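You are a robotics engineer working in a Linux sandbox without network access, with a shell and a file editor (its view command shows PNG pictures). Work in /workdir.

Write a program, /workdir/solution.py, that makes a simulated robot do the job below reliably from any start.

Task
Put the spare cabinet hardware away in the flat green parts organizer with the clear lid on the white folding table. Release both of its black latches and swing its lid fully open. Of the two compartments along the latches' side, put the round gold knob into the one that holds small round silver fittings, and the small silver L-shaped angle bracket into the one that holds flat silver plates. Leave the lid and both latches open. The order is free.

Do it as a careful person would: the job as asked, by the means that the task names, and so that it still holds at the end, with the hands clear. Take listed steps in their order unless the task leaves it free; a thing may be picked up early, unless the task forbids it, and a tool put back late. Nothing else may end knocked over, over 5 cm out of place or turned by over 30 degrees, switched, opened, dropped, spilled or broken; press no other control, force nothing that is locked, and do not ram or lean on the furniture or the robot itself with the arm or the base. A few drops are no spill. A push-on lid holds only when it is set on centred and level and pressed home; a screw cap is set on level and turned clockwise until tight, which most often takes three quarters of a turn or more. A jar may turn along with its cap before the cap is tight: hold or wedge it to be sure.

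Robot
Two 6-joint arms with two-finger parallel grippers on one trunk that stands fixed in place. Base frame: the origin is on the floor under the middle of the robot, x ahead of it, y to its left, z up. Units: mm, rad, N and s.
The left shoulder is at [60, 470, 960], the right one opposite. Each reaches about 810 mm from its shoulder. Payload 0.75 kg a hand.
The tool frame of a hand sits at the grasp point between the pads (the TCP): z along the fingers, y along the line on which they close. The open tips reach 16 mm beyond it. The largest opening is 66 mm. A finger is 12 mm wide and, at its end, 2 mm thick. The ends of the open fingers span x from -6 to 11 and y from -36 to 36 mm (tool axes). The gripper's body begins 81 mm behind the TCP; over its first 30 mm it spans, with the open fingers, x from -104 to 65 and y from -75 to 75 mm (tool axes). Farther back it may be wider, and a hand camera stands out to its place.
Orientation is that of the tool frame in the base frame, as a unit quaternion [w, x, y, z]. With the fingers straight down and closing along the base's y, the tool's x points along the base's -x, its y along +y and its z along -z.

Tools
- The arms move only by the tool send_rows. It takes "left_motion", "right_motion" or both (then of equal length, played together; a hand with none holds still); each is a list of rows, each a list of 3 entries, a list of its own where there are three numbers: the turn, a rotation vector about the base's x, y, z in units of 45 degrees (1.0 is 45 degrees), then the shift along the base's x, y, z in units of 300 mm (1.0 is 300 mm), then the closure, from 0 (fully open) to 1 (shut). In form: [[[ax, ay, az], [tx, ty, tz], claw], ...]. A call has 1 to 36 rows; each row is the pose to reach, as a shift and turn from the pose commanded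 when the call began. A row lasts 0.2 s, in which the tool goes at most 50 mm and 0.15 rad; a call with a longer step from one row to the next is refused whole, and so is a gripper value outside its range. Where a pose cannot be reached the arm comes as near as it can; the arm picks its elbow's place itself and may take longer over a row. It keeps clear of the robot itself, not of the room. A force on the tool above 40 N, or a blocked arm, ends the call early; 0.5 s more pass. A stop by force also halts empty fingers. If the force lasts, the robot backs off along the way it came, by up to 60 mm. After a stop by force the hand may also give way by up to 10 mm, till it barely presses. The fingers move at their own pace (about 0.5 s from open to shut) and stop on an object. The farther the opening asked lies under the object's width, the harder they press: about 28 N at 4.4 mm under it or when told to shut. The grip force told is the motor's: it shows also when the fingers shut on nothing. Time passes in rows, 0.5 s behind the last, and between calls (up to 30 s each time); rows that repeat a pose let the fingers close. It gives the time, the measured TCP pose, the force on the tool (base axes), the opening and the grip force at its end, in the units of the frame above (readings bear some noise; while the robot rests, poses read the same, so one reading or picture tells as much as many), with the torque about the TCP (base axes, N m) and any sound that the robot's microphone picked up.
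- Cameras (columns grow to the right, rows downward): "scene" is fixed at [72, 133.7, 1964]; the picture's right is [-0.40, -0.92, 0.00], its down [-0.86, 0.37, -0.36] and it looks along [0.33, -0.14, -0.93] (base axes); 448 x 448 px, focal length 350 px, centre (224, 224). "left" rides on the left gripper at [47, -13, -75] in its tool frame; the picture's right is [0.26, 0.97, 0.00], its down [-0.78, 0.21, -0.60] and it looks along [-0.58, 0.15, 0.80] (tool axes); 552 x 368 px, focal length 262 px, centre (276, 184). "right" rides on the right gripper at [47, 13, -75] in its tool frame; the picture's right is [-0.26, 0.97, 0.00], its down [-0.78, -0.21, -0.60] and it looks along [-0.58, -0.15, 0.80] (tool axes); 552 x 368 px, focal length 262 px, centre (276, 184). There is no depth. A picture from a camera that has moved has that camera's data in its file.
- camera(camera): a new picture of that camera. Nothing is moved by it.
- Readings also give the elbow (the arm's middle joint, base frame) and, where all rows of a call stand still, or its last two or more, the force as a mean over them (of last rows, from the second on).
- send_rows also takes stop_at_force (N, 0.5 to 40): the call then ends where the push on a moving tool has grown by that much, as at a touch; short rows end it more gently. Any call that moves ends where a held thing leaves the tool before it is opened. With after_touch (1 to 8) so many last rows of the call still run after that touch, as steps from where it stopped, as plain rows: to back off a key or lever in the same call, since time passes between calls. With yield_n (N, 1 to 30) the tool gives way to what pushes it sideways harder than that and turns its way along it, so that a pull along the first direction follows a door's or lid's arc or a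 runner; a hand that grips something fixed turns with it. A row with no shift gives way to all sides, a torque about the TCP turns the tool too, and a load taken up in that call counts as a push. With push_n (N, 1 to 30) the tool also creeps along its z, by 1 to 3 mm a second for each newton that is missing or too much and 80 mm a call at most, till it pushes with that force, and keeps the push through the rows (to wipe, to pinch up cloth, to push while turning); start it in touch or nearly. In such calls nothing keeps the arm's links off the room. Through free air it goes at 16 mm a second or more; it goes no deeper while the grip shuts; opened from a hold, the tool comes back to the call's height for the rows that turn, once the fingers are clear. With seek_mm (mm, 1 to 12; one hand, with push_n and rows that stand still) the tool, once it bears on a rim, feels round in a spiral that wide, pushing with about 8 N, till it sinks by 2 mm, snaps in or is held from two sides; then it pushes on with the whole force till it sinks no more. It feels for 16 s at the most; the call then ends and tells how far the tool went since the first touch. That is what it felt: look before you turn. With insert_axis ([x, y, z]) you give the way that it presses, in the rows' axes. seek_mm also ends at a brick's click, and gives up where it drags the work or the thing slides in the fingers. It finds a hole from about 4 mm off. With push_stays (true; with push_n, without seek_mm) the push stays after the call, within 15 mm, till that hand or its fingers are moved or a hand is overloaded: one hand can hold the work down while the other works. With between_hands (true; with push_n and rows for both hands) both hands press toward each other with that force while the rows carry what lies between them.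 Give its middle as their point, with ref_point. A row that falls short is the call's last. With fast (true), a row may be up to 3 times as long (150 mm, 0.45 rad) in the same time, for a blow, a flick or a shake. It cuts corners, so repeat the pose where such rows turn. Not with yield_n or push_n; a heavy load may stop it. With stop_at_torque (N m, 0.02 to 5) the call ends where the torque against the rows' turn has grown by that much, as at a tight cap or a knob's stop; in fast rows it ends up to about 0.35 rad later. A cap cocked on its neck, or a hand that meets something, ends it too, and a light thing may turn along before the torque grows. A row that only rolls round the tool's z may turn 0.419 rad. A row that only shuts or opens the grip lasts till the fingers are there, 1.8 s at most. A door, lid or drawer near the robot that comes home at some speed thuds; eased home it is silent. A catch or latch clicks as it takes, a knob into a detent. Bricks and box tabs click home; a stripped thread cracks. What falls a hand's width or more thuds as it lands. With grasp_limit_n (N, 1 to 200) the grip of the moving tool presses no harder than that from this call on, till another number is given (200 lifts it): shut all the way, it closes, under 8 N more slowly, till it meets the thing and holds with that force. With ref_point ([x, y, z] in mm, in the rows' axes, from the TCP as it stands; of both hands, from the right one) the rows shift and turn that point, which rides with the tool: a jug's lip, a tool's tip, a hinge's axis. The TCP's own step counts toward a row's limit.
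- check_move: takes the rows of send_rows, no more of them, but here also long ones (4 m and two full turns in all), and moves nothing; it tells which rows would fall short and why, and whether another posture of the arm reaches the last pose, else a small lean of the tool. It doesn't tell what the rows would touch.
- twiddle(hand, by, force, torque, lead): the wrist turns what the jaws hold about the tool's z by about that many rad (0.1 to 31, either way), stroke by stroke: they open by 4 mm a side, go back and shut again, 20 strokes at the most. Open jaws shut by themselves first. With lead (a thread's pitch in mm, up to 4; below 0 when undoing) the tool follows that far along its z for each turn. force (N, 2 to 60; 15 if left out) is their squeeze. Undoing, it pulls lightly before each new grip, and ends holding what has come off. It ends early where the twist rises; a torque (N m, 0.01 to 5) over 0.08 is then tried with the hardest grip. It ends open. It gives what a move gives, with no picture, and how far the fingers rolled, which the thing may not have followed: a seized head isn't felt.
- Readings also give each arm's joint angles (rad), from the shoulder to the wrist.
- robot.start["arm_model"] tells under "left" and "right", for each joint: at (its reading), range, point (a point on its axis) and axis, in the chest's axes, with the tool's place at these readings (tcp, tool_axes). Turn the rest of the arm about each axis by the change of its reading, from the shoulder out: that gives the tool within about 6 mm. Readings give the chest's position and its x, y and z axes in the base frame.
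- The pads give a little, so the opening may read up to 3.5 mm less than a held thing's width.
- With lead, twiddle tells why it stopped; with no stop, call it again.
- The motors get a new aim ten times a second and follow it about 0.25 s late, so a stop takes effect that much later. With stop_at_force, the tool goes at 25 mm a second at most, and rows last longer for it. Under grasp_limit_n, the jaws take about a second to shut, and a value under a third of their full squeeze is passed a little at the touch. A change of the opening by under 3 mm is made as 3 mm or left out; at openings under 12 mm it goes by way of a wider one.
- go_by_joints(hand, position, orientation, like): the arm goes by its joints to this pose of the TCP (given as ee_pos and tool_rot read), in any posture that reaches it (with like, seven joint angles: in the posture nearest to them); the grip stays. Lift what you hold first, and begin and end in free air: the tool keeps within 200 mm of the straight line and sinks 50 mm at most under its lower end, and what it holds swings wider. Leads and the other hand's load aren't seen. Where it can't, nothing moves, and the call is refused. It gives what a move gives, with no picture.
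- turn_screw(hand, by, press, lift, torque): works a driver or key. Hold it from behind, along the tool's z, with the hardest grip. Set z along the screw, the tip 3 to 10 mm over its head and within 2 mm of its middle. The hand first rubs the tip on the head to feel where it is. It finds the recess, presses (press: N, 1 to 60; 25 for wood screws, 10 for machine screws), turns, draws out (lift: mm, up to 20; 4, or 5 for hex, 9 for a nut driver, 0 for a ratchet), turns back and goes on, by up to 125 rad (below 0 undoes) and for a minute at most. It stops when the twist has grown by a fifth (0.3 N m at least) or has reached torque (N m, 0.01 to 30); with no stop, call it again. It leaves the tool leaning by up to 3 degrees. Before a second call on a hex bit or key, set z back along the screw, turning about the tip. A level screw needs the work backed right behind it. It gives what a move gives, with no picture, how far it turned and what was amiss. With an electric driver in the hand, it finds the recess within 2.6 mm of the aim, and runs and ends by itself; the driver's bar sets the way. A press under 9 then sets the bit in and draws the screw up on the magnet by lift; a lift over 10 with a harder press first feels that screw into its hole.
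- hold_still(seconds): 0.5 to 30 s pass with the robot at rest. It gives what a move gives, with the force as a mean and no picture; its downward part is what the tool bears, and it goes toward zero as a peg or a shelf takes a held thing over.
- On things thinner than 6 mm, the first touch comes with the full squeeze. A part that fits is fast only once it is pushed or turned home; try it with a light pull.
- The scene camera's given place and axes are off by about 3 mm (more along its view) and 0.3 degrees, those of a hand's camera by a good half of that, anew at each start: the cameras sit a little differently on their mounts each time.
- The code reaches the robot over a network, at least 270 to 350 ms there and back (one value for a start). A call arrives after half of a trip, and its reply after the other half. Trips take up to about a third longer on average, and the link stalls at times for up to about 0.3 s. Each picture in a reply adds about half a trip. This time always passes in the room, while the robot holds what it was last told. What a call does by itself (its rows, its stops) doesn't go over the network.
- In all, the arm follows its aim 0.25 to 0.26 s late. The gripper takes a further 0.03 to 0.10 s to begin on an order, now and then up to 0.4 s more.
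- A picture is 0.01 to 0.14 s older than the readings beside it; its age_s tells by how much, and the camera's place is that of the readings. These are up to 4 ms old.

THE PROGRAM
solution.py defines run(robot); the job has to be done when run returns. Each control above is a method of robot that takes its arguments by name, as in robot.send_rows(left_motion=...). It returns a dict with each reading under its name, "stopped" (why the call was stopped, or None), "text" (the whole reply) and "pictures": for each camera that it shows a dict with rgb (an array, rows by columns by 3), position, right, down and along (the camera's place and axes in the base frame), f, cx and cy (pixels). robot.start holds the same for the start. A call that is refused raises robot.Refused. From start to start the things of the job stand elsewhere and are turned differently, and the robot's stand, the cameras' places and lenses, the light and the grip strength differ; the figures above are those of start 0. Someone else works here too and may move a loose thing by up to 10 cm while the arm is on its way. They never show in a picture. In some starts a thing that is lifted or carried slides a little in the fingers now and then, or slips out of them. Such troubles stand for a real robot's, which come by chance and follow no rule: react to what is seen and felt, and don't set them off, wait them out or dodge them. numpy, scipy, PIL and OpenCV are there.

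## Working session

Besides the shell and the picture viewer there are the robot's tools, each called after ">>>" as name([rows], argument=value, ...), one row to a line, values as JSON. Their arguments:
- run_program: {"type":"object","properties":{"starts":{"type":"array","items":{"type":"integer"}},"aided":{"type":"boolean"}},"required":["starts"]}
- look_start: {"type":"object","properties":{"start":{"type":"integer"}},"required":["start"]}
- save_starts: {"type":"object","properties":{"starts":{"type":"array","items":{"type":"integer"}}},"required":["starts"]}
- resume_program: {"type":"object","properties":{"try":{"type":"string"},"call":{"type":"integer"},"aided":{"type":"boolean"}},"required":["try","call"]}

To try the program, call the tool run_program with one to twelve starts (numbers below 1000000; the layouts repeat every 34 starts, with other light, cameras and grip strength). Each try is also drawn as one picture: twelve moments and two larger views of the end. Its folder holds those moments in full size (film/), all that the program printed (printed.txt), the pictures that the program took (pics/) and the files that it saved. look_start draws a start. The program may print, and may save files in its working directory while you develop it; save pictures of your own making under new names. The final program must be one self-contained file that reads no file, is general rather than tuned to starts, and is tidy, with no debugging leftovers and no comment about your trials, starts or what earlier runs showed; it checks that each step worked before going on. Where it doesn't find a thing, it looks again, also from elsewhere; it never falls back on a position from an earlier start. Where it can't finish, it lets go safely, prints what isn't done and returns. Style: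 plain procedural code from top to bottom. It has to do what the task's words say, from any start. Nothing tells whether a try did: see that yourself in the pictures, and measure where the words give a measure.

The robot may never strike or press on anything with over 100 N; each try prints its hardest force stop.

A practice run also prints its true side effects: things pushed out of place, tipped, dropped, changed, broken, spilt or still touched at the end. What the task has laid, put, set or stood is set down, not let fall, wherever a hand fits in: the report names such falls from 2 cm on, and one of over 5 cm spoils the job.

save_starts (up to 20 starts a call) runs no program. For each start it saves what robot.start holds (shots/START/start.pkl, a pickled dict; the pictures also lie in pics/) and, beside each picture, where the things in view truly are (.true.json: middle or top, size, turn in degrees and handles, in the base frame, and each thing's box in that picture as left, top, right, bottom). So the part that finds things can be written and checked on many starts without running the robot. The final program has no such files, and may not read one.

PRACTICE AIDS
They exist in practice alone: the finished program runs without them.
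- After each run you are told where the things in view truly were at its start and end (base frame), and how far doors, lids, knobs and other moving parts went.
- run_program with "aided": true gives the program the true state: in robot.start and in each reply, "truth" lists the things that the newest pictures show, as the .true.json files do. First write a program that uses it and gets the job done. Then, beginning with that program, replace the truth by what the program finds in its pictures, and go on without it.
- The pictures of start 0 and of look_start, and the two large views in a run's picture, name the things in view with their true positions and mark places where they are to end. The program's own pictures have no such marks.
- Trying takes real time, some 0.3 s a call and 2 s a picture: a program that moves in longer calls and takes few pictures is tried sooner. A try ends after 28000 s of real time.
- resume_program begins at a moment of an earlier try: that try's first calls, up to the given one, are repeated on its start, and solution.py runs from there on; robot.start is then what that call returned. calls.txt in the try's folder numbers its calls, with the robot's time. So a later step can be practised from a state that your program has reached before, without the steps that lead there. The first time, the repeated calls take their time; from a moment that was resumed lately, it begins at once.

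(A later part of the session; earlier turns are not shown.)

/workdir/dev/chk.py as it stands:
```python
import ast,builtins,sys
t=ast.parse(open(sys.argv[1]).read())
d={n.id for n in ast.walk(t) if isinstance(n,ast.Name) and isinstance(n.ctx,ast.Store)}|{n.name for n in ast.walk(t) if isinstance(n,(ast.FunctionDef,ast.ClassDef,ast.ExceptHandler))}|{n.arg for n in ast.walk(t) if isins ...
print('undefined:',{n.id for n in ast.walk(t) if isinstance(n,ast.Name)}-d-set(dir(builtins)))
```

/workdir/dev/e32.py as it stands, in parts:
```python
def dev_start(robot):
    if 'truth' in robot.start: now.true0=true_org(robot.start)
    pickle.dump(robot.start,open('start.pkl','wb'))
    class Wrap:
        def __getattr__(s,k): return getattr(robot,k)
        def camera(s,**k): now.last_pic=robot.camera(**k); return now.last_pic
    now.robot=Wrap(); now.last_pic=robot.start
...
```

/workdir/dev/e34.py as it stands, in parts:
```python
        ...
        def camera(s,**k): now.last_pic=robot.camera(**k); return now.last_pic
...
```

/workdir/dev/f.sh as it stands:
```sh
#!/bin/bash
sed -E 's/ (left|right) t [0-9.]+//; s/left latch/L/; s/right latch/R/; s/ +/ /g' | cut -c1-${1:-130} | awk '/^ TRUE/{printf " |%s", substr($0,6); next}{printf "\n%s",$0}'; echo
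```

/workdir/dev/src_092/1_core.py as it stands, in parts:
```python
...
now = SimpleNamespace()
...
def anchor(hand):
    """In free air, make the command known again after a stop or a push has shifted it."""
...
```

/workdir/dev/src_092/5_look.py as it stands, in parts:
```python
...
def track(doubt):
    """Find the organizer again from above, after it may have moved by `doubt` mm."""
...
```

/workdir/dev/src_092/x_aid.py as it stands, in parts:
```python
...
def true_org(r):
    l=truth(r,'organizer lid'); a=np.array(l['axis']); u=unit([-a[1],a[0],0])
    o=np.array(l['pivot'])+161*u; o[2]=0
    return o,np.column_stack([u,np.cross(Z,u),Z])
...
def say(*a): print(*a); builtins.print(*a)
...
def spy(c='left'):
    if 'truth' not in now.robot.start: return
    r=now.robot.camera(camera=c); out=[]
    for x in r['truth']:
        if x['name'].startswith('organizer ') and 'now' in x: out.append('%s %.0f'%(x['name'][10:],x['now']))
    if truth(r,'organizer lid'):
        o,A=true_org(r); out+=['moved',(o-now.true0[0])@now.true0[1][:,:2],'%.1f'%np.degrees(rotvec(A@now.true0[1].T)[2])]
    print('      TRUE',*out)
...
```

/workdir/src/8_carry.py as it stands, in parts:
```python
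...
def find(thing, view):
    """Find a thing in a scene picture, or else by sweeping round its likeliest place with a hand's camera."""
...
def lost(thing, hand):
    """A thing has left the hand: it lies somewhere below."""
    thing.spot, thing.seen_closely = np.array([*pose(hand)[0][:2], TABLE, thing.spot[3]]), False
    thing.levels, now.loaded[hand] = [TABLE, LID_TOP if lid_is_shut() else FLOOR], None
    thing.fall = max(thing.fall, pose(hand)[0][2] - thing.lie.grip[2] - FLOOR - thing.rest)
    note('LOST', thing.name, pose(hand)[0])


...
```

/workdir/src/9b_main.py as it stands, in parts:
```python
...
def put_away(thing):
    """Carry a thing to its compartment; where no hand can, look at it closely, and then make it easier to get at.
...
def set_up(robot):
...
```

>>> run_program(starts=[5102,5103], aided=true)

```text
start 5102: the program ran to its end; ended at 477 s after 265 calls; force stops 0; side effects: none; picture: runs/093_start5102/film.png
truly, at the start (base frame, mm): organizer left latch middle [550.0, -3.0, 957.0], turned to 0.0 degrees (shut 0.0, open 60.0); organizer right latch middle [421.0, 12.0, 957.0], turned to 0.0 degrees (shut 0.0, open 60.0); organizer lid middle [467.0, -152.0, 970.0], turned to -0.0 degrees (shut 0.0, open 105.0); brass cabinet knob middle [387.0, 104.0, 893.0], turned -83.0 degrees; angle bracket middle [303.0, 110.0, 900.0], turned 112.0 degrees; organizer's front left compartment top [533.0, -85.0, 884.0], turned 175.0 degrees; impact driver middle [380.0, -400.0, 1018.0], turned 10.0 degrees; impact driver trigger middle [413.0, -394.0, 1025.0], slid to -0.0 (shut 0.0, open 8.0); impact driver chuck middle [459.0, -386.0, 1071.0], turned to 0.0 degrees (shut 0.0, open 360.0); green parts cup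 middle [320.0, 360.0, 935.0], turned -90.0 degrees; impact driver battery middle [385.0, -399.0, 908.0], turned 10.0 degrees; lid middle [550.0, -590.0, 1120.0], turned -90.0 degrees; plinth clip pack middle [400.0, 490.0, 896.0], turned 0.0 degrees; cam fitting middle [305.0, 375.0, 890.0], turned -95.0 degrees; cam fitting middle [335.0, 375.0, 890.0], turned -93.0 degrees; twist drill bit middle [300.0, -570.0, 884.0], turned -90.0 degrees
truly, at the end (base frame, mm): organizer left latch middle [481.0, 46.0, 941.0], turned to 60.0 degrees (shut 0.0, open 60.0); organizer right latch middle [351.0, 32.0, 941.0], turned to 60.0 degrees (shut 0.0, open 60.0); organizer lid middle [460.0, -362.0, 1105.0], turned to 105.0 degrees (shut 0.0, open 105.0); brass cabinet knob middle [371.0, -86.0, 897.0], turned -66.0 degrees; organizer's front right compartment top [371.0, -78.0, 884.0], turned -172.0 degrees; angle bracket middle [483.0, -66.0, 907.0], turned 128.0 degrees; organizer's front left compartment top [485.0, -65.0, 884.0], turned -172.0 degrees; impact driver middle [380.0, -400.0, 1018.0], turned 10.0 degrees; impact driver direction switch middle [391.0, -402.0, 1039.0], slid to 0.0 (shut 0.0, open 7.0); impact driver chuck middle [459.0, -386.0, 1071.0], turned to 0.0 degrees (shut 0.0, open 360.0); twist drill bit middle [300.0, -570.0, 884.0], turned -90.0 degrees; lid middle [550.0, -590.0, 1120.0], turned -90.0 degrees; impact driver battery middle [385.0, -399.0, 908.0], turned 10.0 degrees; water bottle middle [550.0, -590.0, 1001.0], turned -90.0 degrees; impact driver battery release catch middle [444.0, -389.0, 908.0], turned to -0.0 degrees (shut 0.0, open 14.0); fluted dowel middle [367.0, -263.0, 889.0], turned -176.0 degrees
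truly, parts that move: organizer left latch turns from 0 (shut) to 60 (open) degrees: 0 at the start, 0 to 60 on the way, 60 at the end; organizer right latch turns from 0 (shut) to 60 (open) degrees: 0 at the start, 0 to 60 on the way, 60 at the end; organizer lid turns from 0 (shut) to 105 (open) degrees: -0 at the start, -0 to 105 on the way, 105 at the end; impact driver trigger slides from 0 (shut) to 8 (open) mm: -0 at the start, -0 to -0 on the way, -0 at the end; impact driver chuck turns from 0 (shut) to 360 (open) degrees: 0 at the start, 0 to 0 on the way, 0 at the end; impact driver battery release catch turns from 0 (shut) to 14 (open) degrees: -0 at the start, -0 to -0 on the way, -0 at the end; impact driver direction switch slides from 0 (shut) to 7 (open) mm: 0 at the start, 0 to 0 on the way, 0 at the end
The knob has slipped from the fingers.
cpu 106 t 472

start 5103: the program ran to its end; ended at 828 s after 417 calls; force stops 0; side effects: none; picture: runs/093_start5103/film.png
truly, at the start (base frame, mm): organizer left latch middle [600.0, -196.0, 957.0], turned to 0.0 degrees (shut 0.0, open 60.0); organizer right latch middle [518.0, -96.0, 957.0], turned to 0.0 degrees (shut 0.0, open 60.0); organizer lid middle [437.0, -246.0, 970.0], turned to -0.0 degrees (shut 0.0, open 105.0); brass cabinet knob middle [444.0, 15.0, 893.0], turned -28.0 degrees; organizer's front right compartment top [458.0, -155.0, 884.0], turned 131.0 degrees; angle bracket middle [345.0, 3.0, 900.0], turned -180.0 degrees; organizer's front left compartment top [531.0, -243.0, 884.0], turned 131.0 degrees; impact driver middle [430.0, -500.0, 1018.0], turned 10.0 degrees; impact driver chuck middle [509.0, -486.0, 1071.0], turned to 0.0 degrees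 (shut 0.0, open 360.0); impact driver battery middle [435.0, -499.0, 908.0], turned 10.0 degrees; door damper middle [390.0, -364.0, 891.0], turned 131.0 degrees; plinth clip pack middle [450.0, 390.0, 896.0], turned 0.0 degrees; impact driver battery release catch middle [494.0, -489.0, 908.0], turned to -0.0 degrees (shut 0.0, open 14.0); green parts cup middle [370.0, 260.0, 935.0], turned -90.0 degrees; fluted dowel middle [330.0, -291.0, 889.0], turned 134.0 degrees; door damper middle [439.0, -324.0, 891.0], turned 133.0 degrees
truly, at the end (base frame, mm): organizer left latch middle [573.0, -89.0, 941.0], turned to 60.0 degrees (shut 0.0, open 60.0); organizer right latch middle [462.0, -21.0, 941.0], turned to 60.0 degrees (shut 0.0, open 60.0); organizer lid middle [310.0, -400.0, 1105.0], turned to 104.7 degrees (shut 0.0, open 105.0); brass cabinet knob middle [412.0, -124.0, 897.0], turned -32.0 degrees; organizer's front right compartment top [411.0, -121.0, 884.0], turned 151.0 degrees; angle bracket middle [520.0, -175.0, 906.0], turned -109.0 degrees; organizer's front left compartment top [509.0, -180.0, 884.0], turned 151.0 degrees; impact driver middle [430.0, -500.0, 1018.0], turned 10.0 degrees; impact driver chuck middle [509.0, -486.0, 1071.0], turned to 0.0 degrees (shut 0.0, open 360.0); twist drill bit middle [350.0, -670.0, 884.0], turned -90.0 degrees; impact driver battery middle [435.0, -499.0, 908.0], turned 10.0 degrees; impact driver battery release catch middle [494.0, -489.0, 908.0], turned to -0.0 degrees (shut 0.0, open 14.0); lid middle [600.0, -690.0, 1120.0], turned -90.0 degrees; door damper middle [420.0, -337.0, 891.0], turned 153.0 degrees; fluted dowel middle [339.0, -285.0, 889.0], turned 151.0 degrees; plinth clip pack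 middle [450.0, 390.0, 896.0], turned 0.0 degrees
truly, parts that move: organizer left latch turns from 0 (shut) to 60 (open) degrees: 0 at the start, 0 to 60 on the way, 60 at the end; organizer right latch turns from 0 (shut) to 60 (open) degrees: 0 at the start, 0 to 60 on the way, 60 at the end; organizer lid turns from 0 (shut) to 105 (open) degrees: -0 at the start, -0 to 105 on the way, 104.7 at the end; impact driver chuck turns from 0 (shut) to 360 (open) degrees: 0 at the start, 0 to 0 on the way, 0 at the end; impact driver battery release catch turns from 0 (shut) to 14 (open) degrees: -0 at the start, -0 to -0 on the way, -0 at the end; impact driver direction switch slides from 0 (shut) to 7 (open) mm: 0 at the start, 0 to 0 on the way, 0 at the end; impact driver trigger slides from 0 (shut) to 8 (open) mm: -0 at the start, -0 to -0 on the way, -0 at the end
cpu 170 t 822
```

```bash
cd /workdir; cat src/x_aid.py | cut -c1-260; cat dev/e22.py; sed -n 212,230p runs/092_start5102/calls.txt | cut -c1-200
```

```text
# ======== dev helpers
import pickle, time
from PIL import Image
np.set_printoptions(precision=1, suppress=True, linewidth=170)
def truth(r,name):
    t=r.get('truth') or []
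    if isinstance(t,dict): t=t['things']
    for x in t:
        if x['name']==name: return x
def parts(r):
    return [(x['name'][10:],x.get('now')) if 'now' in x else (x['centre'][:2],x['yaw']) for x in r['truth'] if x['name'].startswith('organizer ') or x['name']=='parts organizer']
def true_org(r):
    l=truth(r,'organizer lid'); a=np.array(l['axis']); u=unit([-a[1],a[0],0])
    o=np.array(l['pivot'])+161*u; o[2]=0
    return o,np.column_stack([u,np.cross(Z,u),Z])
def snap(c,name):
    r=dict(now.robot.camera(camera=c))
    r['state']={k:v for k,v in now.reading.items() if k not in('pictures','text','truth')}
    pickle.dump(r,open(name+'.pkl','wb')); Image.fromarray(r['pictures'][c]['rgb']).save(name+'.png')
    return r
import builtins
LOG=[]
def print(*a):
    LOG.append(1)
    with open('log.txt','a') as f: builtins.print(*a,file=f)
def say(*a): print(*a); builtins.print(*a)
def begin(robot):
    now.robot, now.reading = robot, robot.start
    now.offset={h:np.zeros(3) for h in HANDS}; now.bias={h:np.zeros(6) for h in HANDS}
    now.aim={h:joints(h) for h in HANDS}; now.claw={h:0. for h in HANDS}; now.adrift={h:False for h in HANDS}; now.edge=260; now.loaded={h:False for h in HANDS}; now.calibrated={h:False for h in HANDS}; now.latch={-1:0.,1:0.}; now.lid=0.; now.cup=now.driver=No
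def tell(h,tag=''):
    p,R=pose(h); t=now.reading['text']
    print(tag,h,'t',now.reading['t'],'tip',now.axes.T@(p+R@TIP-now.origin),'F',now.reading[h+'_force'],'w',width(h),now.reading['stopped'] or '', '' if t.startswith('t:') else t.split('t: ')[0], [l for l in t.split('\n') if 'sound' in l] or '')
def note(*a): print('   ',*[('%.2f'%x if isinstance(x,(float,np.floating)) else np.round(np.array(x,float),2).tolist() if isinstance(x,list) else x) for x in a])
def spy(c='left'):
    if 'truth' not in now.robot.start: return
    r=now.robot.camera(camera=c); out=[]
    for x in r['truth']:
        if x['name'].startswith('organizer ') and 'now' in x: out.append('%s %.0f'%(x['name'][10:],x['now']))
    if truth(r,'organizer lid'):
        o,A=true_org(r); out+=['moved',(o-now.true0[0])@now.true0[1][:,:2],'%.1f'%np.degrees(rotvec(A@now.true0[1].T)[2])]
    print('      TRUE',*out)
def start_up(robot):
    begin(robot)
    if 'truth' in robot.start: now.true0=true_org(robot.start)
    V={c:view_of(c,p) for c,p in robot.start['pictures'].items()}
    find_organizer(V['scene']); survey(V['scene'],V['left'])

def dump_latch(view,side,hand):
    if 'truth' not in now.robot.start: return
    r=now.robot.camera(camera=hand); x=truth(r,'organizer %s latch'%('right' if side>0 else 'left'))
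    if x: pickle.dump(dict(view={k:(v.astype('float16') if getattr(v,'size',0)>99 else v) for k,v in vars(view).items()},origin=now.origin,axes=now.axes,side=side,angle=x['now'],latch=dict(now.latch)),open('latch%03d.pkl'%len(LOG),'wb'))

def dump(name,**more):
    pack=lambda v:SimpleNamespace(**{k:(x.astype('float16') if getattr(x,'size',0)>999 else x) for k,x in vars(v).items()})
    st={k:v for k,v in vars(now).items() if k not in('robot','table_views','reading','last_pic','dumped')}
    st['reading']={k:v for k,v in now.reading.items() if k not in('pictures','truth')}
    st['table_views']={h:[pack(v) for v in vs] for h,vs in now.table_views.items()}
    pickle.dump(dict(state=st,**{k:pack(v) if hasattr(v,'light') else v for k,v in more.items()}),open('%s%03d.pkl'%(name,len(LOG)),'wb'))

def dump_spot(view,thing,radius):
    if 'truth' not in now.robot.start or thing.name!='bracket' or getattr(now,'dumped',None) is view: return
    now.dumped=view
    x=truth(now.last_pic,'angle bracket')
    pickle.dump(dict(view={k:(v.astype('float16') if getattr(v,'size',0)>999 else v) for k,v in vars(view).items()},origin=now.origin,axes=now.axes,edge=now.edge,spot=thing.spot,levels=thing.levels,radius=radius,true=x),open('spot%03d.pkl'%len(LOG),'wb'))

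def dev_trace():
    import traceback; print(traceback.format_exc()[-700:])

def dev_start(robot):
    if 'truth' in robot.start: now.true0=true_org(robot.start)
    pickle.dump(robot.start,open('start.pkl','wb'))
    class Wrap:
        def __getattr__(s,k): return getattr(robot,k)
        def camera(s,**k): now.last_pic=robot.camera(**k); return now.last_pic
    now.robot=Wrap(); now.last_pic=robot.start
def dev_end():
    spy('scene'); say('cpu %.0f t %.0f'%(time.process_time(),now.reading['t']))
_run=run
def run(robot):
    try: _run(robot)
    except Exception:
        import traceback; say(traceback.format_exc())
212 438.8 s send_rows
213 439.9 s send_rows
214 441.1 s send_rows
215 442.2 s send_rows
216 442.6 s camera
217 444.4 s send_rows
218 445.7 s send_rows
219 446.8 s go_by_joints
220 447.1 s camera
221 448.8 s send_rows
222 449.1 s camera
223 450.4 s camera
224 457.1 s send_rows
225 467.6 s send_rows
226 468.0 s camera
227 469.3 s camera
228 471.1 s send_rows
229 471.4 s camera
230 473.5 s send_rows
```

```bash
cd /workdir; grep -n "^put\|LOST" runs/092_start5102/log.txt | cut -c1-200; awk '$2>385 && $2<425' runs/092_start5102/calls.txt | tr '\n' ';'
cat > dev/e36.py <<'E'
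def run(robot):
    set_up(robot); dev_start(robot)
    now.claw['left']=1.0; now.adrift['left']=True
    r=robot.camera(camera='scene'); now.reading=r
    now.origin,now.axes=true_org(r); now.true0=now.home=now.origin,now.axes
    now.lid=104.3; now.latch={-1:60.,1:60.}; now.edge=250.
    now.driver=np.array([380,-400,880,0.17]); now.cup=np.array([320,360,880,0.])
    k,b=now.things; now.things=[b]; b.spot=np.array([0,0,880,2.]); b.side=-1
    anchor('left'); lost(b,'left'); say('fall',b.fall)
    find(b,track(4))
    put_away(b)
    spy('scene')
E
./mk e36
```

```text
120:put left t 356.1 tip [ 69.9  38.3 892.7] F [4.5, -7.2, -3.1] w 28.3   
130:put left t 386.0 tip [  85.6  -30.9 1009.6] F [9.2, -12.9, 7.2] w 0.0 stopped in row 12 (left hand): the held thing left the tool; the commanded pose is now the measured one  
131:    LOST bracket [ 445.8  -35.5 1023.6]
197 386.0 s send_rows;198 387.1 s go_by_joints;199 387.4 s camera;200 392.6 s send_rows;201 392.9 s camera;202 398.6 s send_rows;203 398.9 s camera;204 406.5 s send_rows;205 406.9 s camera;206 417.7 s send_rows;207 418.1 s camera;208 419.4 s camera;
```

>>> resume_program(try="092_start5102", call=197, aided=true)

```text
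start 5102: the program crashed; ended at 386 s after 0 calls; force stops 0; side effects: bracket was dropped, not set down; angle bracket was let fall 8 cm into its place; picture: runs/094_start5102/film.png
truly, at the start (base frame, mm): organizer left latch middle [550.0, -3.0, 957.0], turned to 0.0 degrees (shut 0.0, open 60.0); organizer right latch middle [421.0, 12.0, 957.0], turned to 0.0 degrees (shut 0.0, open 60.0); organizer lid middle [467.0, -152.0, 970.0], turned to -0.0 degrees (shut 0.0, open 105.0); brass cabinet knob middle [387.0, 104.0, 893.0], turned -83.0 degrees; angle bracket middle [303.0, 110.0, 900.0], turned 112.0 degrees; organizer's front left compartment top [533.0, -85.0, 884.0], turned 175.0 degrees; impact driver middle [380.0, -400.0, 1018.0], turned 10.0 degrees; impact driver trigger middle [413.0, -394.0, 1025.0], slid to -0.0 (shut 0.0, open 8.0); impact driver chuck middle [459.0, -386.0, 1071.0], turned to 0.0 degrees (shut 0.0, open 360.0); green parts cup middle [320.0, 360.0, 935.0], turned -90.0 degrees; impact driver battery middle [385.0, -399.0, 908.0], turned 10.0 degrees; lid middle [550.0, -590.0, 1120.0], turned -90.0 degrees; plinth clip pack middle [400.0, 490.0, 896.0], turned 0.0 degrees; cam fitting middle [305.0, 375.0, 890.0], turned -95.0 degrees; cam fitting middle [335.0, 375.0, 890.0], turned -93.0 degrees; twist drill bit middle [300.0, -570.0, 884.0], turned -90.0 degrees
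truly, at the end (base frame, mm): organizer left latch middle [470.0, 69.0, 941.0], turned to 58.4 degrees (shut 0.0, open 60.0); organizer right latch middle [342.0, 51.0, 942.0], turned to 57.0 degrees (shut 0.0, open 60.0); organizer lid middle [460.0, -339.0, 1105.0], turned to 104.8 degrees (shut 0.0, open 105.0); angle bracket middle [497.0, -6.0, 904.0], turned -168.0 degrees; organizer's front left compartment top [477.0, -42.0, 884.0], turned -170.0 degrees; hinge mounting plate middle [450.0, -13.0, 889.0], turned -170.0 degrees; hinge mounting plate middle [500.0, -6.0, 889.0], turned -174.0 degrees; parts organizer middle [431.0, -121.0, 916.0], turned -172.0 degrees; hinge mounting plate middle [507.0, -68.0, 889.0], turned -168.0 degrees; cam fitting middle [343.0, -91.0, 890.0], turned -173.0 degrees; door damper middle [499.0, -160.0, 891.0], turned -169.0 degrees; fluted dowel middle [404.0, -175.0, 889.0], turned -168.0 degrees; fluted dowel middle [357.0, -183.0, 889.0], turned -176.0 degrees; folding table middle [544.0, -50.0, 440.0], turned -91.0 degrees; door damper middle [507.0, -223.0, 891.0], turned -170.0 degrees; fluted dowel middle [412.0, -237.0, 889.0], turned -167.0 degrees
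truly, parts that move: organizer left latch turns from 0 (shut) to 60 (open) degrees: 0 at the start, 0 to 58.4 on the way, 58.4 at the end; organizer right latch turns from 0 (shut) to 60 (open) degrees: 0 at the start, 0 to 57 on the way, 57 at the end; organizer lid turns from 0 (shut) to 105 (open) degrees: -0 at the start, -0 to 104.8 on the way, 104.8 at the end; impact driver trigger slides from 0 (shut) to 8 (open) mm: -0 at the start, -0 to -0 on the way, -0 at the end; impact driver chuck turns from 0 (shut) to 360 (open) degrees: 0 at the start, 0 to 0 on the way, 0 at the end; impact driver battery release catch turns from 0 (shut) to 14 (open) degrees: -0 at the start, -0 to -0 on the way, -0 at the end
Traceback (most recent call last):
  File "solution.py", line 2416, in run
    set_up(robot); dev_start(robot)
    ~~~~~~^^^^^^^
  File "solution.py", line 2327, in set_up
    now.beside = view_of("left", robot.start["pictures"]["left"])
                                 ~~~~~~~~~~~~~~~~~~~~~~~^^^^^^^^
KeyError: 'left'
```

```bash
cd /workdir; python - <<'E'
p='dev/e36.py'; s=open(p).read()
s=s.replace("    set_up(robot); dev_start(robot)\n","    robot.start['pictures']=dict(robot.camera(camera='left')['pictures'])\n    set_up(robot); t=robot.start.pop('truth',None); dev_start(robot); robot.start['truth']=t\n")
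open(p,'w').write(s)
E
cat dev/e36.py; ./mk e36
```

```text
def run(robot):
    robot.start['pictures']=dict(robot.camera(camera='left')['pictures'])
    set_up(robot); t=robot.start.pop('truth',None); dev_start(robot); robot.start['truth']=t
    now.claw['left']=1.0; now.adrift['left']=True
    r=robot.camera(camera='scene'); now.reading=r
    now.origin,now.axes=true_org(r); now.true0=now.home=now.origin,now.axes
    now.lid=104.3; now.latch={-1:60.,1:60.}; now.edge=250.
    now.driver=np.array([380,-400,880,0.17]); now.cup=np.array([320,360,880,0.])
    k,b=now.things; now.things=[b]; b.spot=np.array([0,0,880,2.]); b.side=-1
    anchor('left'); lost(b,'left'); say('fall',b.fall)
    find(b,track(4))
    put_away(b)
    spy('scene')
```

>>> resume_program(try="092_start5102", call=197, aided=true)

```text
start 5102: the program crashed; ended at 387 s after 1 calls; force stops 0; side effects: bracket was dropped, not set down; angle bracket was let fall 8 cm into its place; picture: runs/095_start5102/film.png
truly, at the start (base frame, mm): organizer left latch middle [550.0, -3.0, 957.0], turned to 0.0 degrees (shut 0.0, open 60.0); organizer right latch middle [421.0, 12.0, 957.0], turned to 0.0 degrees (shut 0.0, open 60.0); organizer lid middle [467.0, -152.0, 970.0], turned to -0.0 degrees (shut 0.0, open 105.0); brass cabinet knob middle [387.0, 104.0, 893.0], turned -83.0 degrees; angle bracket middle [303.0, 110.0, 900.0], turned 112.0 degrees; organizer's front left compartment top [533.0, -85.0, 884.0], turned 175.0 degrees; impact driver middle [380.0, -400.0, 1018.0], turned 10.0 degrees; impact driver trigger middle [413.0, -394.0, 1025.0], slid to -0.0 (shut 0.0, open 8.0); impact driver chuck middle [459.0, -386.0, 1071.0], turned to 0.0 degrees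 (shut 0.0, open 360.0); green parts cup middle [320.0, 360.0, 935.0], turned -90.0 degrees; impact driver battery middle [385.0, -399.0, 908.0], turned 10.0 degrees; lid middle [550.0, -590.0, 1120.0], turned -90.0 degrees; plinth clip pack middle [400.0, 490.0, 896.0], turned 0.0 degrees; cam fitting middle [305.0, 375.0, 890.0], turned -95.0 degrees; cam fitting middle [335.0, 375.0, 890.0], turned -93.0 degrees; twist drill bit middle [300.0, -570.0, 884.0], turned -90.0 degrees
truly, at the end (base frame, mm): organizer left latch middle [470.0, 69.0, 941.0], turned to 58.4 degrees (shut 0.0, open 60.0); organizer right latch middle [342.0, 51.0, 942.0], turned to 57.0 degrees (shut 0.0, open 60.0); organizer lid middle [460.0, -339.0, 1105.0], turned to 104.8 degrees (shut 0.0, open 105.0); angle bracket middle [510.0, -1.0, 887.0], turned 101.0 degrees; organizer's front left compartment top [477.0, -42.0, 884.0], turned -170.0 degrees; hinge mounting plate middle [450.0, -13.0, 889.0], turned -170.0 degrees; hinge mounting plate middle [458.0, -75.0, 889.0], turned -173.0 degrees; hinge mounting plate middle [499.0, -6.0, 889.0], turned -173.0 degrees; parts organizer middle [431.0, -121.0, 916.0], turned -172.0 degrees; hinge mounting plate middle [507.0, -68.0, 889.0], turned -168.0 degrees; cam fitting middle [343.0, -91.0, 890.0], turned -173.0 degrees; door damper middle [499.0, -160.0, 891.0], turned -169.0 degrees; fluted dowel middle [404.0, -175.0, 889.0], turned -168.0 degrees; fluted dowel middle [357.0, -183.0, 889.0], turned -176.0 degrees; folding table middle [544.0, -50.0, 440.0], turned -91.0 degrees; door damper middle [508.0, -224.0, 891.0], turned -170.0 degrees
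truly, parts that move: organizer left latch turns from 0 (shut) to 60 (open) degrees: 0 at the start, 0 to 58.4 on the way, 58.4 at the end; organizer right latch turns from 0 (shut) to 60 (open) degrees: 0 at the start, 0 to 57 on the way, 57 at the end; organizer lid turns from 0 (shut) to 105 (open) degrees: -0 at the start, -0 to 104.8 on the way, 104.8 at the end; impact driver trigger slides from 0 (shut) to 8 (open) mm: -0 at the start, -0 to -0 on the way, -0 at the end; impact driver chuck turns from 0 (shut) to 360 (open) degrees: 0 at the start, 0 to 0 on the way, 0 at the end
Traceback (most recent call last):
  File "solution.py", line 2417, in run
    set_up(robot); t=robot.start.pop('truth',None); dev_start(robot); robot.start['truth']=t
                                                    ^^^^^^^^^
NameError: name 'dev_start' is not defined
```

```bash
cd /workdir; python - <<'E'
p='dev/e36.py'; s=open(p).read()
s=s.replace("    set_up(robot); t=robot.start.pop('truth',None); dev_start(robot); robot.start['truth']=t\n","    set_up(robot); globals()['dump_spot']=lambda *a: None\n")
open(p,'w').write(s)
E
./mk e36; python dev/chk.py solution.py | tail -5
```

```text
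undefined: {'dev_end', 'dev_start'}
```

>>> resume_program(try="092_start5102", call=197, aided=true)

```text
start 5102: the program crashed; ended at 387 s after 2 calls; force stops 0; side effects: bracket was dropped, not set down; angle bracket was let fall 8 cm into its place; picture: runs/096_start5102/film.png
truly, at the start (base frame, mm): organizer left latch middle [550.0, -3.0, 957.0], turned to 0.0 degrees (shut 0.0, open 60.0); organizer right latch middle [421.0, 12.0, 957.0], turned to 0.0 degrees (shut 0.0, open 60.0); organizer lid middle [467.0, -152.0, 970.0], turned to -0.0 degrees (shut 0.0, open 105.0); brass cabinet knob middle [387.0, 104.0, 893.0], turned -83.0 degrees; angle bracket middle [303.0, 110.0, 900.0], turned 112.0 degrees; organizer's front left compartment top [533.0, -85.0, 884.0], turned 175.0 degrees; impact driver middle [380.0, -400.0, 1018.0], turned 10.0 degrees; impact driver trigger middle [413.0, -394.0, 1025.0], slid to -0.0 (shut 0.0, open 8.0); impact driver chuck middle [459.0, -386.0, 1071.0], turned to 0.0 degrees (shut 0.0, open 360.0); green parts cup middle [320.0, 360.0, 935.0], turned -90.0 degrees; impact driver battery middle [385.0, -399.0, 908.0], turned 10.0 degrees; lid middle [550.0, -590.0, 1120.0], turned -90.0 degrees; plinth clip pack middle [400.0, 490.0, 896.0], turned 0.0 degrees; cam fitting middle [305.0, 375.0, 890.0], turned -95.0 degrees; cam fitting middle [335.0, 375.0, 890.0], turned -93.0 degrees; twist drill bit middle [300.0, -570.0, 884.0], turned -90.0 degrees
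truly, at the end (base frame, mm): organizer left latch middle [470.0, 69.0, 941.0], turned to 58.4 degrees (shut 0.0, open 60.0); organizer right latch middle [342.0, 51.0, 942.0], turned to 57.0 degrees (shut 0.0, open 60.0); organizer lid middle [460.0, -339.0, 1105.0], turned to 104.8 degrees (shut 0.0, open 105.0); angle bracket middle [497.0, -6.0, 904.0], turned -168.0 degrees; organizer's front left compartment top [477.0, -42.0, 884.0], turned -170.0 degrees; hinge mounting plate middle [450.0, -13.0, 889.0], turned -170.0 degrees; hinge mounting plate middle [458.0, -75.0, 889.0], turned -173.0 degrees; hinge mounting plate middle [500.0, -6.0, 889.0], turned -174.0 degrees; parts organizer middle [431.0, -121.0, 916.0], turned -172.0 degrees; hinge mounting plate middle [507.0, -68.0, 889.0], turned -168.0 degrees; cam fitting middle [343.0, -91.0, 890.0], turned -173.0 degrees; door damper middle [499.0, -160.0, 891.0], turned -169.0 degrees; fluted dowel middle [404.0, -175.0, 889.0], turned -168.0 degrees; fluted dowel middle [357.0, -183.0, 889.0], turned -176.0 degrees; folding table middle [544.0, -50.0, 440.0], turned -91.0 degrees; door damper middle [507.0, -223.0, 891.0], turned -170.0 degrees
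truly, parts that move: organizer left latch turns from 0 (shut) to 60 (open) degrees: 0 at the start, 0 to 58.4 on the way, 58.4 at the end; organizer right latch turns from 0 (shut) to 60 (open) degrees: 0 at the start, 0 to 57 on the way, 57 at the end; organizer lid turns from 0 (shut) to 105 (open) degrees: -0 at the start, -0 to 104.8 on the way, 104.8 at the end; impact driver trigger slides from 0 (shut) to 8 (open) mm: -0 at the start, -0 to -0 on the way, -0 at the end; impact driver chuck turns from 0 (shut) to 360 (open) degrees: 0 at the start, 0 to 0 on the way, 0 at the end
Traceback (most recent call last):
  File "solution.py", line 2424, in run
    anchor('left'); lost(b,'left'); say('fall',b.fall)
    ~~~~~~^^^^^^^^
  File "solution.py", line 286, in anchor
    q = joints(hand) - SAG
        ~~~~~~^^^^^^
  File "solution.py", line 167, in joints
    return np.delete(np.array(now.reading[hand + "_joint angles"]), 2) * JOINT_SIGN[hand]
                              ~~~~~~~~~~~^^^^^^^^^^^^^^^^^^^^^^^^
KeyError: 'left_joint angles'
```

```bash
cd /workdir; sed -i "s/r=robot.camera(camera='scene'); now.reading=r/r=robot.camera(camera='scene')/" dev/e36.py; ./mk e36
```

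```text
(no output)
```

>>> resume_program(try="092_start5102", call=197, aided=true)

```text
start 5102: the program crashed; ended at 414 s after 12 calls; force stops 0; side effects: bracket was dropped, not set down; angle bracket was let fall 10 cm into its place; picture: runs/097_start5102/film.png
truly, at the start (base frame, mm): organizer left latch middle [550.0, -3.0, 957.0], turned to 0.0 degrees (shut 0.0, open 60.0); organizer right latch middle [421.0, 12.0, 957.0], turned to 0.0 degrees (shut 0.0, open 60.0); organizer lid middle [467.0, -152.0, 970.0], turned to -0.0 degrees (shut 0.0, open 105.0); brass cabinet knob middle [387.0, 104.0, 893.0], turned -83.0 degrees; angle bracket middle [303.0, 110.0, 900.0], turned 112.0 degrees; organizer's front left compartment top [533.0, -85.0, 884.0], turned 175.0 degrees; impact driver middle [380.0, -400.0, 1018.0], turned 10.0 degrees; impact driver trigger middle [413.0, -394.0, 1025.0], slid to -0.0 (shut 0.0, open 8.0); impact driver chuck middle [459.0, -386.0, 1071.0], turned to 0.0 degrees (shut 0.0, open 360.0); green parts cup middle [320.0, 360.0, 935.0], turned -90.0 degrees; impact driver battery middle [385.0, -399.0, 908.0], turned 10.0 degrees; lid middle [550.0, -590.0, 1120.0], turned -90.0 degrees; plinth clip pack middle [400.0, 490.0, 896.0], turned 0.0 degrees; cam fitting middle [305.0, 375.0, 890.0], turned -95.0 degrees; cam fitting middle [335.0, 375.0, 890.0], turned -93.0 degrees; twist drill bit middle [300.0, -570.0, 884.0], turned -90.0 degrees
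truly, at the end (base frame, mm): organizer left latch middle [470.0, 69.0, 941.0], turned to 58.4 degrees (shut 0.0, open 60.0); organizer right latch middle [342.0, 51.0, 942.0], turned to 57.0 degrees (shut 0.0, open 60.0); organizer lid middle [460.0, -339.0, 1105.0], turned to 104.8 degrees (shut 0.0, open 105.0); brass cabinet knob middle [376.0, -62.0, 897.0], turned -7.0 degrees; organizer's front right compartment top [364.0, -58.0, 884.0], turned -170.0 degrees; angle bracket middle [459.0, -54.0, 899.0], turned 146.0 degrees; organizer's front left compartment top [477.0, -42.0, 884.0], turned -170.0 degrees; impact driver middle [380.0, -400.0, 1018.0], turned 10.0 degrees; impact driver direction switch middle [391.0, -402.0, 1039.0], slid to 0.0 (shut 0.0, open 7.0); impact driver chuck middle [459.0, -386.0, 1071.0], turned to 0.0 degrees (shut 0.0, open 360.0); twist drill bit middle [300.0, -570.0, 884.0], turned -90.0 degrees; lid middle [550.0, -590.0, 1120.0], turned -90.0 degrees; impact driver battery middle [385.0, -399.0, 908.0], turned 10.0 degrees; water bottle middle [550.0, -590.0, 1001.0], turned -90.0 degrees; impact driver battery release catch middle [444.0, -389.0, 908.0], turned to -0.0 degrees (shut 0.0, open 14.0)
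truly, parts that move: organizer left latch turns from 0 (shut) to 60 (open) degrees: 0 at the start, 0 to 58.4 on the way, 58.4 at the end; organizer right latch turns from 0 (shut) to 60 (open) degrees: 0 at the start, 0 to 57 on the way, 57 at the end; organizer lid turns from 0 (shut) to 105 (open) degrees: -0 at the start, -0 to 104.8 on the way, 104.8 at the end; impact driver trigger slides from 0 (shut) to 8 (open) mm: -0 at the start, -0 to -0 on the way, -0 at the end; impact driver chuck turns from 0 (shut) to 360 (open) degrees: 0 at the start, 0 to 0 on the way, 0 at the end; impact driver direction switch slides from 0 (shut) to 7 (open) mm: 0 at the start, 0 to 0 on the way, 0 at the end; impact driver battery release catch turns from 0 (shut) to 14 (open) degrees: -0 at the start, -0 to -0 on the way, -0 at the end
fall 112.75346291320943
Traceback (most recent call last):
  File "solution.py", line 2426, in run
    put_away(b)
    ~~~~~~~~^^^
  File "solution.py", line 2216, in put_away
    draw_out(thing)
    ~~~~~~~~^^^^^^^
  File "solution.py", line 1770, in draw_out
    take_turn(plan.hand)
    ~~~~~~~~~^^^^^^^^^^^
  File "solution.py", line 1221, in take_turn
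    calibrate(hand)
    ~~~~~~~~~^^^^^^
  File "solution.py", line 1066, in calibrate
    goal = plan_view(hand, at(110, 0, LID_TOP), distance)
  File "solution.py", line 890, in plan_view
    place, axes = mount(hand)
                  ~~~~~^^^^^^
  File "solution.py", line 365, in mount
    picture = now.robot.start["pictures"][hand]
              ~~~~~~~~~~~~~~~~~~~~~~~~~~~^^^^^^
KeyError: 'right'
```

```bash
cd /workdir; cat runs/097_start5102/log.txt | dev/f.sh 150; sed -i "s/robot.start\['pictures'\]=dict(robot.camera(camera='left')\['pictures'\])/robot.start['pictures']={h:robot.camera(camera=h)['pictures'][h] for h in HANDS}/" dev/e36.py; sed -n '/^def mount/,/^$/p' src/1_core.py; ./mk e36
```

```text
 LOST bracket [ 449.1 -44.4 1035.8]
fall 112.75346291320943
 above 1.00 [ 0. -1.7 -0.2 0.4]
 spot bracket [ 499.7 -163.9 884. 0.6] 113.48 
 sight left [1.0] [-0.2 0.5 0.2 1. 0.4 1.3 0.4 -0.5 -0.1 -0.1 0.1 0.2]
 spot bracket [457.2 -72.1 884. 5.2] -111.35 
 spot bracket [464.5 -72.7 884. 1.6] -313.18 tent
 spot bracket [463.1 -53.7 884. 1. ] 516.96 tipped 
 spot bracket [455.7 -70.6 884. 5.2] -147.31 
 spot bracket [464.1 -71.1 884. 4.9] -358.20 tent
 spot bracket [461.5 -52.4 884. 1. ] 457.60 tipped 
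```

>>> resume_program(try="092_start5102", call=197, aided=true)

```text
start 5102: the program crashed; ended at 765 s after 139 calls; force stops 0; side effects: organizer was pushed out of place; bracket was dropped, not set down; angle bracket was let fall 8 cm into its place; picture: runs/098_start5102/film.png
truly, at the start (base frame, mm): organizer left latch middle [550.0, -3.0, 957.0], turned to 0.0 degrees (shut 0.0, open 60.0); organizer right latch middle [421.0, 12.0, 957.0], turned to 0.0 degrees (shut 0.0, open 60.0); organizer lid middle [467.0, -152.0, 970.0], turned to -0.0 degrees (shut 0.0, open 105.0); brass cabinet knob middle [387.0, 104.0, 893.0], turned -83.0 degrees; angle bracket middle [303.0, 110.0, 900.0], turned 112.0 degrees; organizer's front left compartment top [533.0, -85.0, 884.0], turned 175.0 degrees; impact driver middle [380.0, -400.0, 1018.0], turned 10.0 degrees; impact driver trigger middle [413.0, -394.0, 1025.0], slid to -0.0 (shut 0.0, open 8.0); impact driver chuck middle [459.0, -386.0, 1071.0], turned to 0.0 degrees (shut 0.0, open 360.0); green parts cup middle [320.0, 360.0, 935.0], turned -90.0 degrees; impact driver battery middle [385.0, -399.0, 908.0], turned 10.0 degrees; lid middle [550.0, -590.0, 1120.0], turned -90.0 degrees; plinth clip pack middle [400.0, 490.0, 896.0], turned 0.0 degrees; cam fitting middle [305.0, 375.0, 890.0], turned -95.0 degrees; cam fitting middle [335.0, 375.0, 890.0], turned -93.0 degrees; twist drill bit middle [300.0, -570.0, 884.0], turned -90.0 degrees
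truly, at the end (base frame, mm): organizer left latch middle [457.0, 37.0, 941.0], turned to 58.6 degrees (shut 0.0, open 60.0); organizer right latch middle [328.0, 24.0, 942.0], turned to 57.2 degrees (shut 0.0, open 60.0); organizer lid middle [432.0, -368.0, 1106.0], turned to 103.8 degrees (shut 0.0, open 105.0); brass cabinet knob middle [359.0, -90.0, 897.0], turned -9.0 degrees; organizer's front right compartment top [347.0, -85.0, 884.0], turned -172.0 degrees; angle bracket middle [458.0, -73.0, 904.0], turned -178.0 degrees; organizer's front left compartment top [460.0, -74.0, 884.0], turned -172.0 degrees; door damper middle [484.0, -256.0, 891.0], turned -172.0 degrees; door damper middle [474.0, -227.0, 891.0], turned -171.0 degrees; impact driver chuck middle [459.0, -386.0, 1071.0], turned to 0.0 degrees (shut 0.0, open 360.0); parts organizer middle [411.0, -152.0, 916.0], turned -174.0 degrees; fluted dowel middle [388.0, -266.0, 889.0], turned -169.0 degrees; fluted dowel middle [382.0, -204.0, 889.0], turned -170.0 degrees; impact driver battery release catch middle [444.0, -389.0, 908.0], turned to -0.0 degrees (shut 0.0, open 14.0); impact driver middle [380.0, -400.0, 1018.0], turned 10.0 degrees; hinge mounting plate middle [491.0, -114.0, 889.0], turned -157.0 degrees
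truly, parts that move: organizer left latch turns from 0 (shut) to 60 (open) degrees: 0 at the start, 0 to 58.6 on the way, 58.6 at the end; organizer right latch turns from 0 (shut) to 60 (open) degrees: 0 at the start, 0 to 57.2 on the way, 57.2 at the end; organizer lid turns from 0 (shut) to 105 (open) degrees: -0 at the start, -0 to 104.9 on the way, 103.8 at the end; impact driver trigger slides from 0 (shut) to 8 (open) mm: -0 at the start, -0 to -0 on the way, -0 at the end; impact driver chuck turns from 0 (shut) to 360 (open) degrees: 0 at the start, 0 to 0 on the way, 0 at the end; impact driver direction switch slides from 0 (shut) to 7 (open) mm: 0 at the start, 0 to 0 on the way, 0 at the end; impact driver battery release catch turns from 0 (shut) to 14 (open) degrees: -0 at the start, -0 to -0 on the way, -0 at the end
fall 108.29971022617747
Traceback (most recent call last):
  File "solution.py", line 2426, in run
    put_away(b)
    ~~~~~~~~^^^
  File "solution.py", line 2205, in put_away
    carried = carry(thing, lambda: compartment(thing))
  File "solution.py", line 1792, in carry
    raise Trouble(f"the {thing.name} can't be picked up")
<run_path>.Trouble: the bracket can't be picked up
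```

```bash
cd /workdir; cat runs/098_start5102/log.txt | dev/f.sh 150 | head -90; ls runs/098_start5102/pics | grep png | tr '\n' ' '
```

```text
 LOST bracket [ 441.3 -32.7 1031.3]
fall 108.29971022617747
 above 1.00 [ 0. -1.6 -0.1 0.4]
 spot bracket [496.4 4.3 884. 6.4] -182.22 
 sight left [1.0] [-0.3 0.6 0.2 1. 0.4 1.4 0.4 -0.6 -0.1 -0.1 0.1 0.2]
 spot bracket [503.6 7.5 884. 0.4] -185.04 
 spot bracket [512.1 -0.5 884. 1. ] -410.98 tent
 spot bracket [499. -8.1 884. 3.4] 663.24 tipped 
 spot bracket [504. 12.3 884. -0.2] -227.83 
 spot bracket [506.2 3. 884. 1.1] -439.69 tent
 spot bracket [498. -8.1 884. 3.4] 340.69 tipped 
 sight right [0.99] [-0.1 -0.2 -0.1 0.5 -0.2 -0.6 -0. -0.6 -0.1 0. 0.1 -0.1]
over tip [107.6 -79.5 927.6] F [11.2, 13.5, 2.3] w 0.0 
drawn tip [ 75.3 -54.4 893. ] F [13.1, 17.4, 6.1] w 0.0 
 above 1.00 [-1.2 -3.3 2.2 0.3]
 spot bracket [482.4 -22.3 884. 3.5] -101.57 tipped 
 spot bracket [495.5 -11.7 884. 0.3] -154.12 
 spot bracket [499.9 -11.7 884. 0.9] -407.55 tent
 spot bracket [488.4 -18.2 884. 3.4] 361.31 tipped 
over tip [110.5 -81.2 927.5] F [0.1, -0.3, -8.0] w 0.0 
drawn tip [ 81.5 -57.5 889.7] F [15.9, 16.1, 7.3] w 0.0 
 above 1.00 [-3.5 -4. -4. 0.7]
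 spot bracket [476.9 -45.7 884. 3.3] -4.36 tipped 
 spot bracket [483.7 -27.4 884. 3.1] -181.47 
 spot bracket [493.3 -35.7 884. 0.9] -388.81 tent
 spot bracket [483.1 -42.4 884. 3.3] 323.87 tipped 
over tip [106.8 -80.4 929.3] F [1.0, -0.1, -7.8] w 0.0 
drawn tip [ 80.8 -56.9 886.3] F [13.9, 15.6, 5.9] w 0.0 
 above 1.00 [-0.3 -0.2 -0. 0.6]
 spot bracket [475.3 -44.7 884. 3.3] -76.05 tipped 
 spot bracket [490.1 -20.1 884. 6.1] -174.68 
 spot bracket [496.2 -34.9 884. 0.8] -361.10 tent
 spot bracket [481.3 -41.2 884. 3.3] 534.92 tipped 
over tip [108.4 -82.1 924.8] F [-11.5, -10.8, -1.5] w 0.0 
drawn tip [ 78.6 -58.7 896.3] F [13.6, 14.7, 9.0] w 0.0 
 above 1.00 [-0. 0. -0. 0.6]
 spot bracket [452.5 -80.8 884. 3.1] -191.49 tipped 
 spot bracket [465.4 -67.7 884. 0.3] -233.57 
 spot bracket [472.5 -79.6 884. 6.7] -399.72 tent
 spot bracket [459.9 -77. 884. 3.1] 226.74 tipped 
 carry bracket right 18.46 12.78 [459.6 -80.3 884. 3.1]
 spot bracket [ 370.5 -135.8 884. 1.2] 8.34 
 spot bracket [ 380.3 -139. 884. 4. ] 3.54 tent
 spot bracket [451.6 -78.1 884. 3.1] 369.35 tipped 
 spot bracket [468.3 -95.9 884. 0.7] -163.43 
 spot bracket [461.8 -82.5 884. 0.1] -346.43 tent
 spot bracket [454. -76.3 884. 1.7] 61.78 tipped 
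 above 1.00 [0. 0. 0. 0.7]
 spot bracket [ 475. -173.4 884. 1.6] 420.07 tipped 
 spot bracket [ 477.1 -193.9 884. 2.9] 223.13 
 spot bracket [ 482.9 -195.9 884. 4.6] 168.70 tent
 carry bracket right 16.33 8.00 [445.7 -81.6 884. 2.4]
 spot bracket [ 475.8 -195. 884. 3.5] 364.55 
 spot bracket [ 478.2 -196.1 884. 5.2] 370.56 tent
 carry bracket right 19.76 12.78 [459.6 -80.2 884. 4.7]
 spot bracket [ 476. -193.3 884. 3.6] 305.14 
 spot bracket [ 479.9 -188.3 884. 4.8] 305.48 tent
 spot bracket [ 475.3 -191.5 884. 3.5] 305.05 
 spot bracket [ 477.7 -188.7 884. 4.9] 372.89 tent
at thing tip [-37. -85.1 901.9] F [1.1, 1.8, 19.5] w 12.2 
gripped tip [-37.8 -83.2 900. ] F [0.4, 1.6, 18.7] w 0.0 
 NOT HELD True
 LOST bracket [ 493. -185.9 914.3]
 above 1.00 [-0. -0. -0. 0.7]
 spot bracket [ 484. -261.5 884. 0.3] 107.23 
 spot bracket [ 476.9 -196.8 884. 2.9] 209.16 
 spot bracket [ 480. -197.9 884. 1.4] 166.41 tent
 carry bracket right 16.30 8.00 [445.7 -81.6 884. 2.4]
 spot bracket [ 473.9 -198.1 884. 3.5] 373.68 
 spot bracket [ 476. -200. 884. 5.3] 396.16 tent
 carry bracket right 17.85 12.78 [459.6 -80.2 884. 4.7]
 spot bracket [ 473.4 -197.3 884. 3.6] 290.29 
 spot bracket [ 478.6 -191.5 884. 4.9] 272.80 tent
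 spot bracket [ 473.4 -195.4 884. 3.5] 332.40 
 spot bracket [ 477.2 -192.3 884. 4.9] 415.82 tent
over tip [-42.4 -63.5 924.5] F [0.2, 0.2, -8.5] w 0.0 
drawn tip [-69.3 -59.3 900.9] F [13.7, 11.5, 9.5] w 0.0 
 above 1.00 [-0. -0. 0. 0.6]
 spot bracket [ 480.2 -249.2 884. 3.8] 180.26 tent
 carry bracket right 13.60 16.00 [459.6 -80.2 884. 0. ]
 spot bracket [ 474.2 -221.4 884. 3.3] 154.40 
 spot bracket [ 476.8 -222.2 884. 4.9] 220.39 tent
 carry bracket right 9.02 16.00 [459.6 -80.2 884. 0. ]
 spot bracket [ 489. -262.6 884. 0.2] 236.23 
 spot bracket [ 482.2 -264. 884. 1.7] 242.97 tent
 carry bracket right 17.11 16.00 [459.6 -80.2 884. 1.3]
 spot bracket [ 487.7 -253.8 884. -0.5] 140.65 
 spot bracket [ 483.4 -250.2 884. 4.8] 233.28 tent
 carry bracket right 19.65 10.00 [459.6 -80.2 884. 4.5]
231_left.png 232_right.png 233_scene.png 236_scene.png 238_left.png 240_left.png 242_left.png 246_right.png 255_scene.png 257_left.png 269_scene.png 271_left.png 283_scene.png 285_left.png 297_scene.png 299_left.png 302_right.png 305_right.png 309_scene.png 311_right.png 313_right.png 316_right.png 320_right.png 332_scene.png 334_right.png 336_right.png 339_right.png 341_right.png 353_scene.png 355_right.png 358_right.png 361_right.png 364_right.png 367_right.png 370_right.png 374_right.png 377_right.png 
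```

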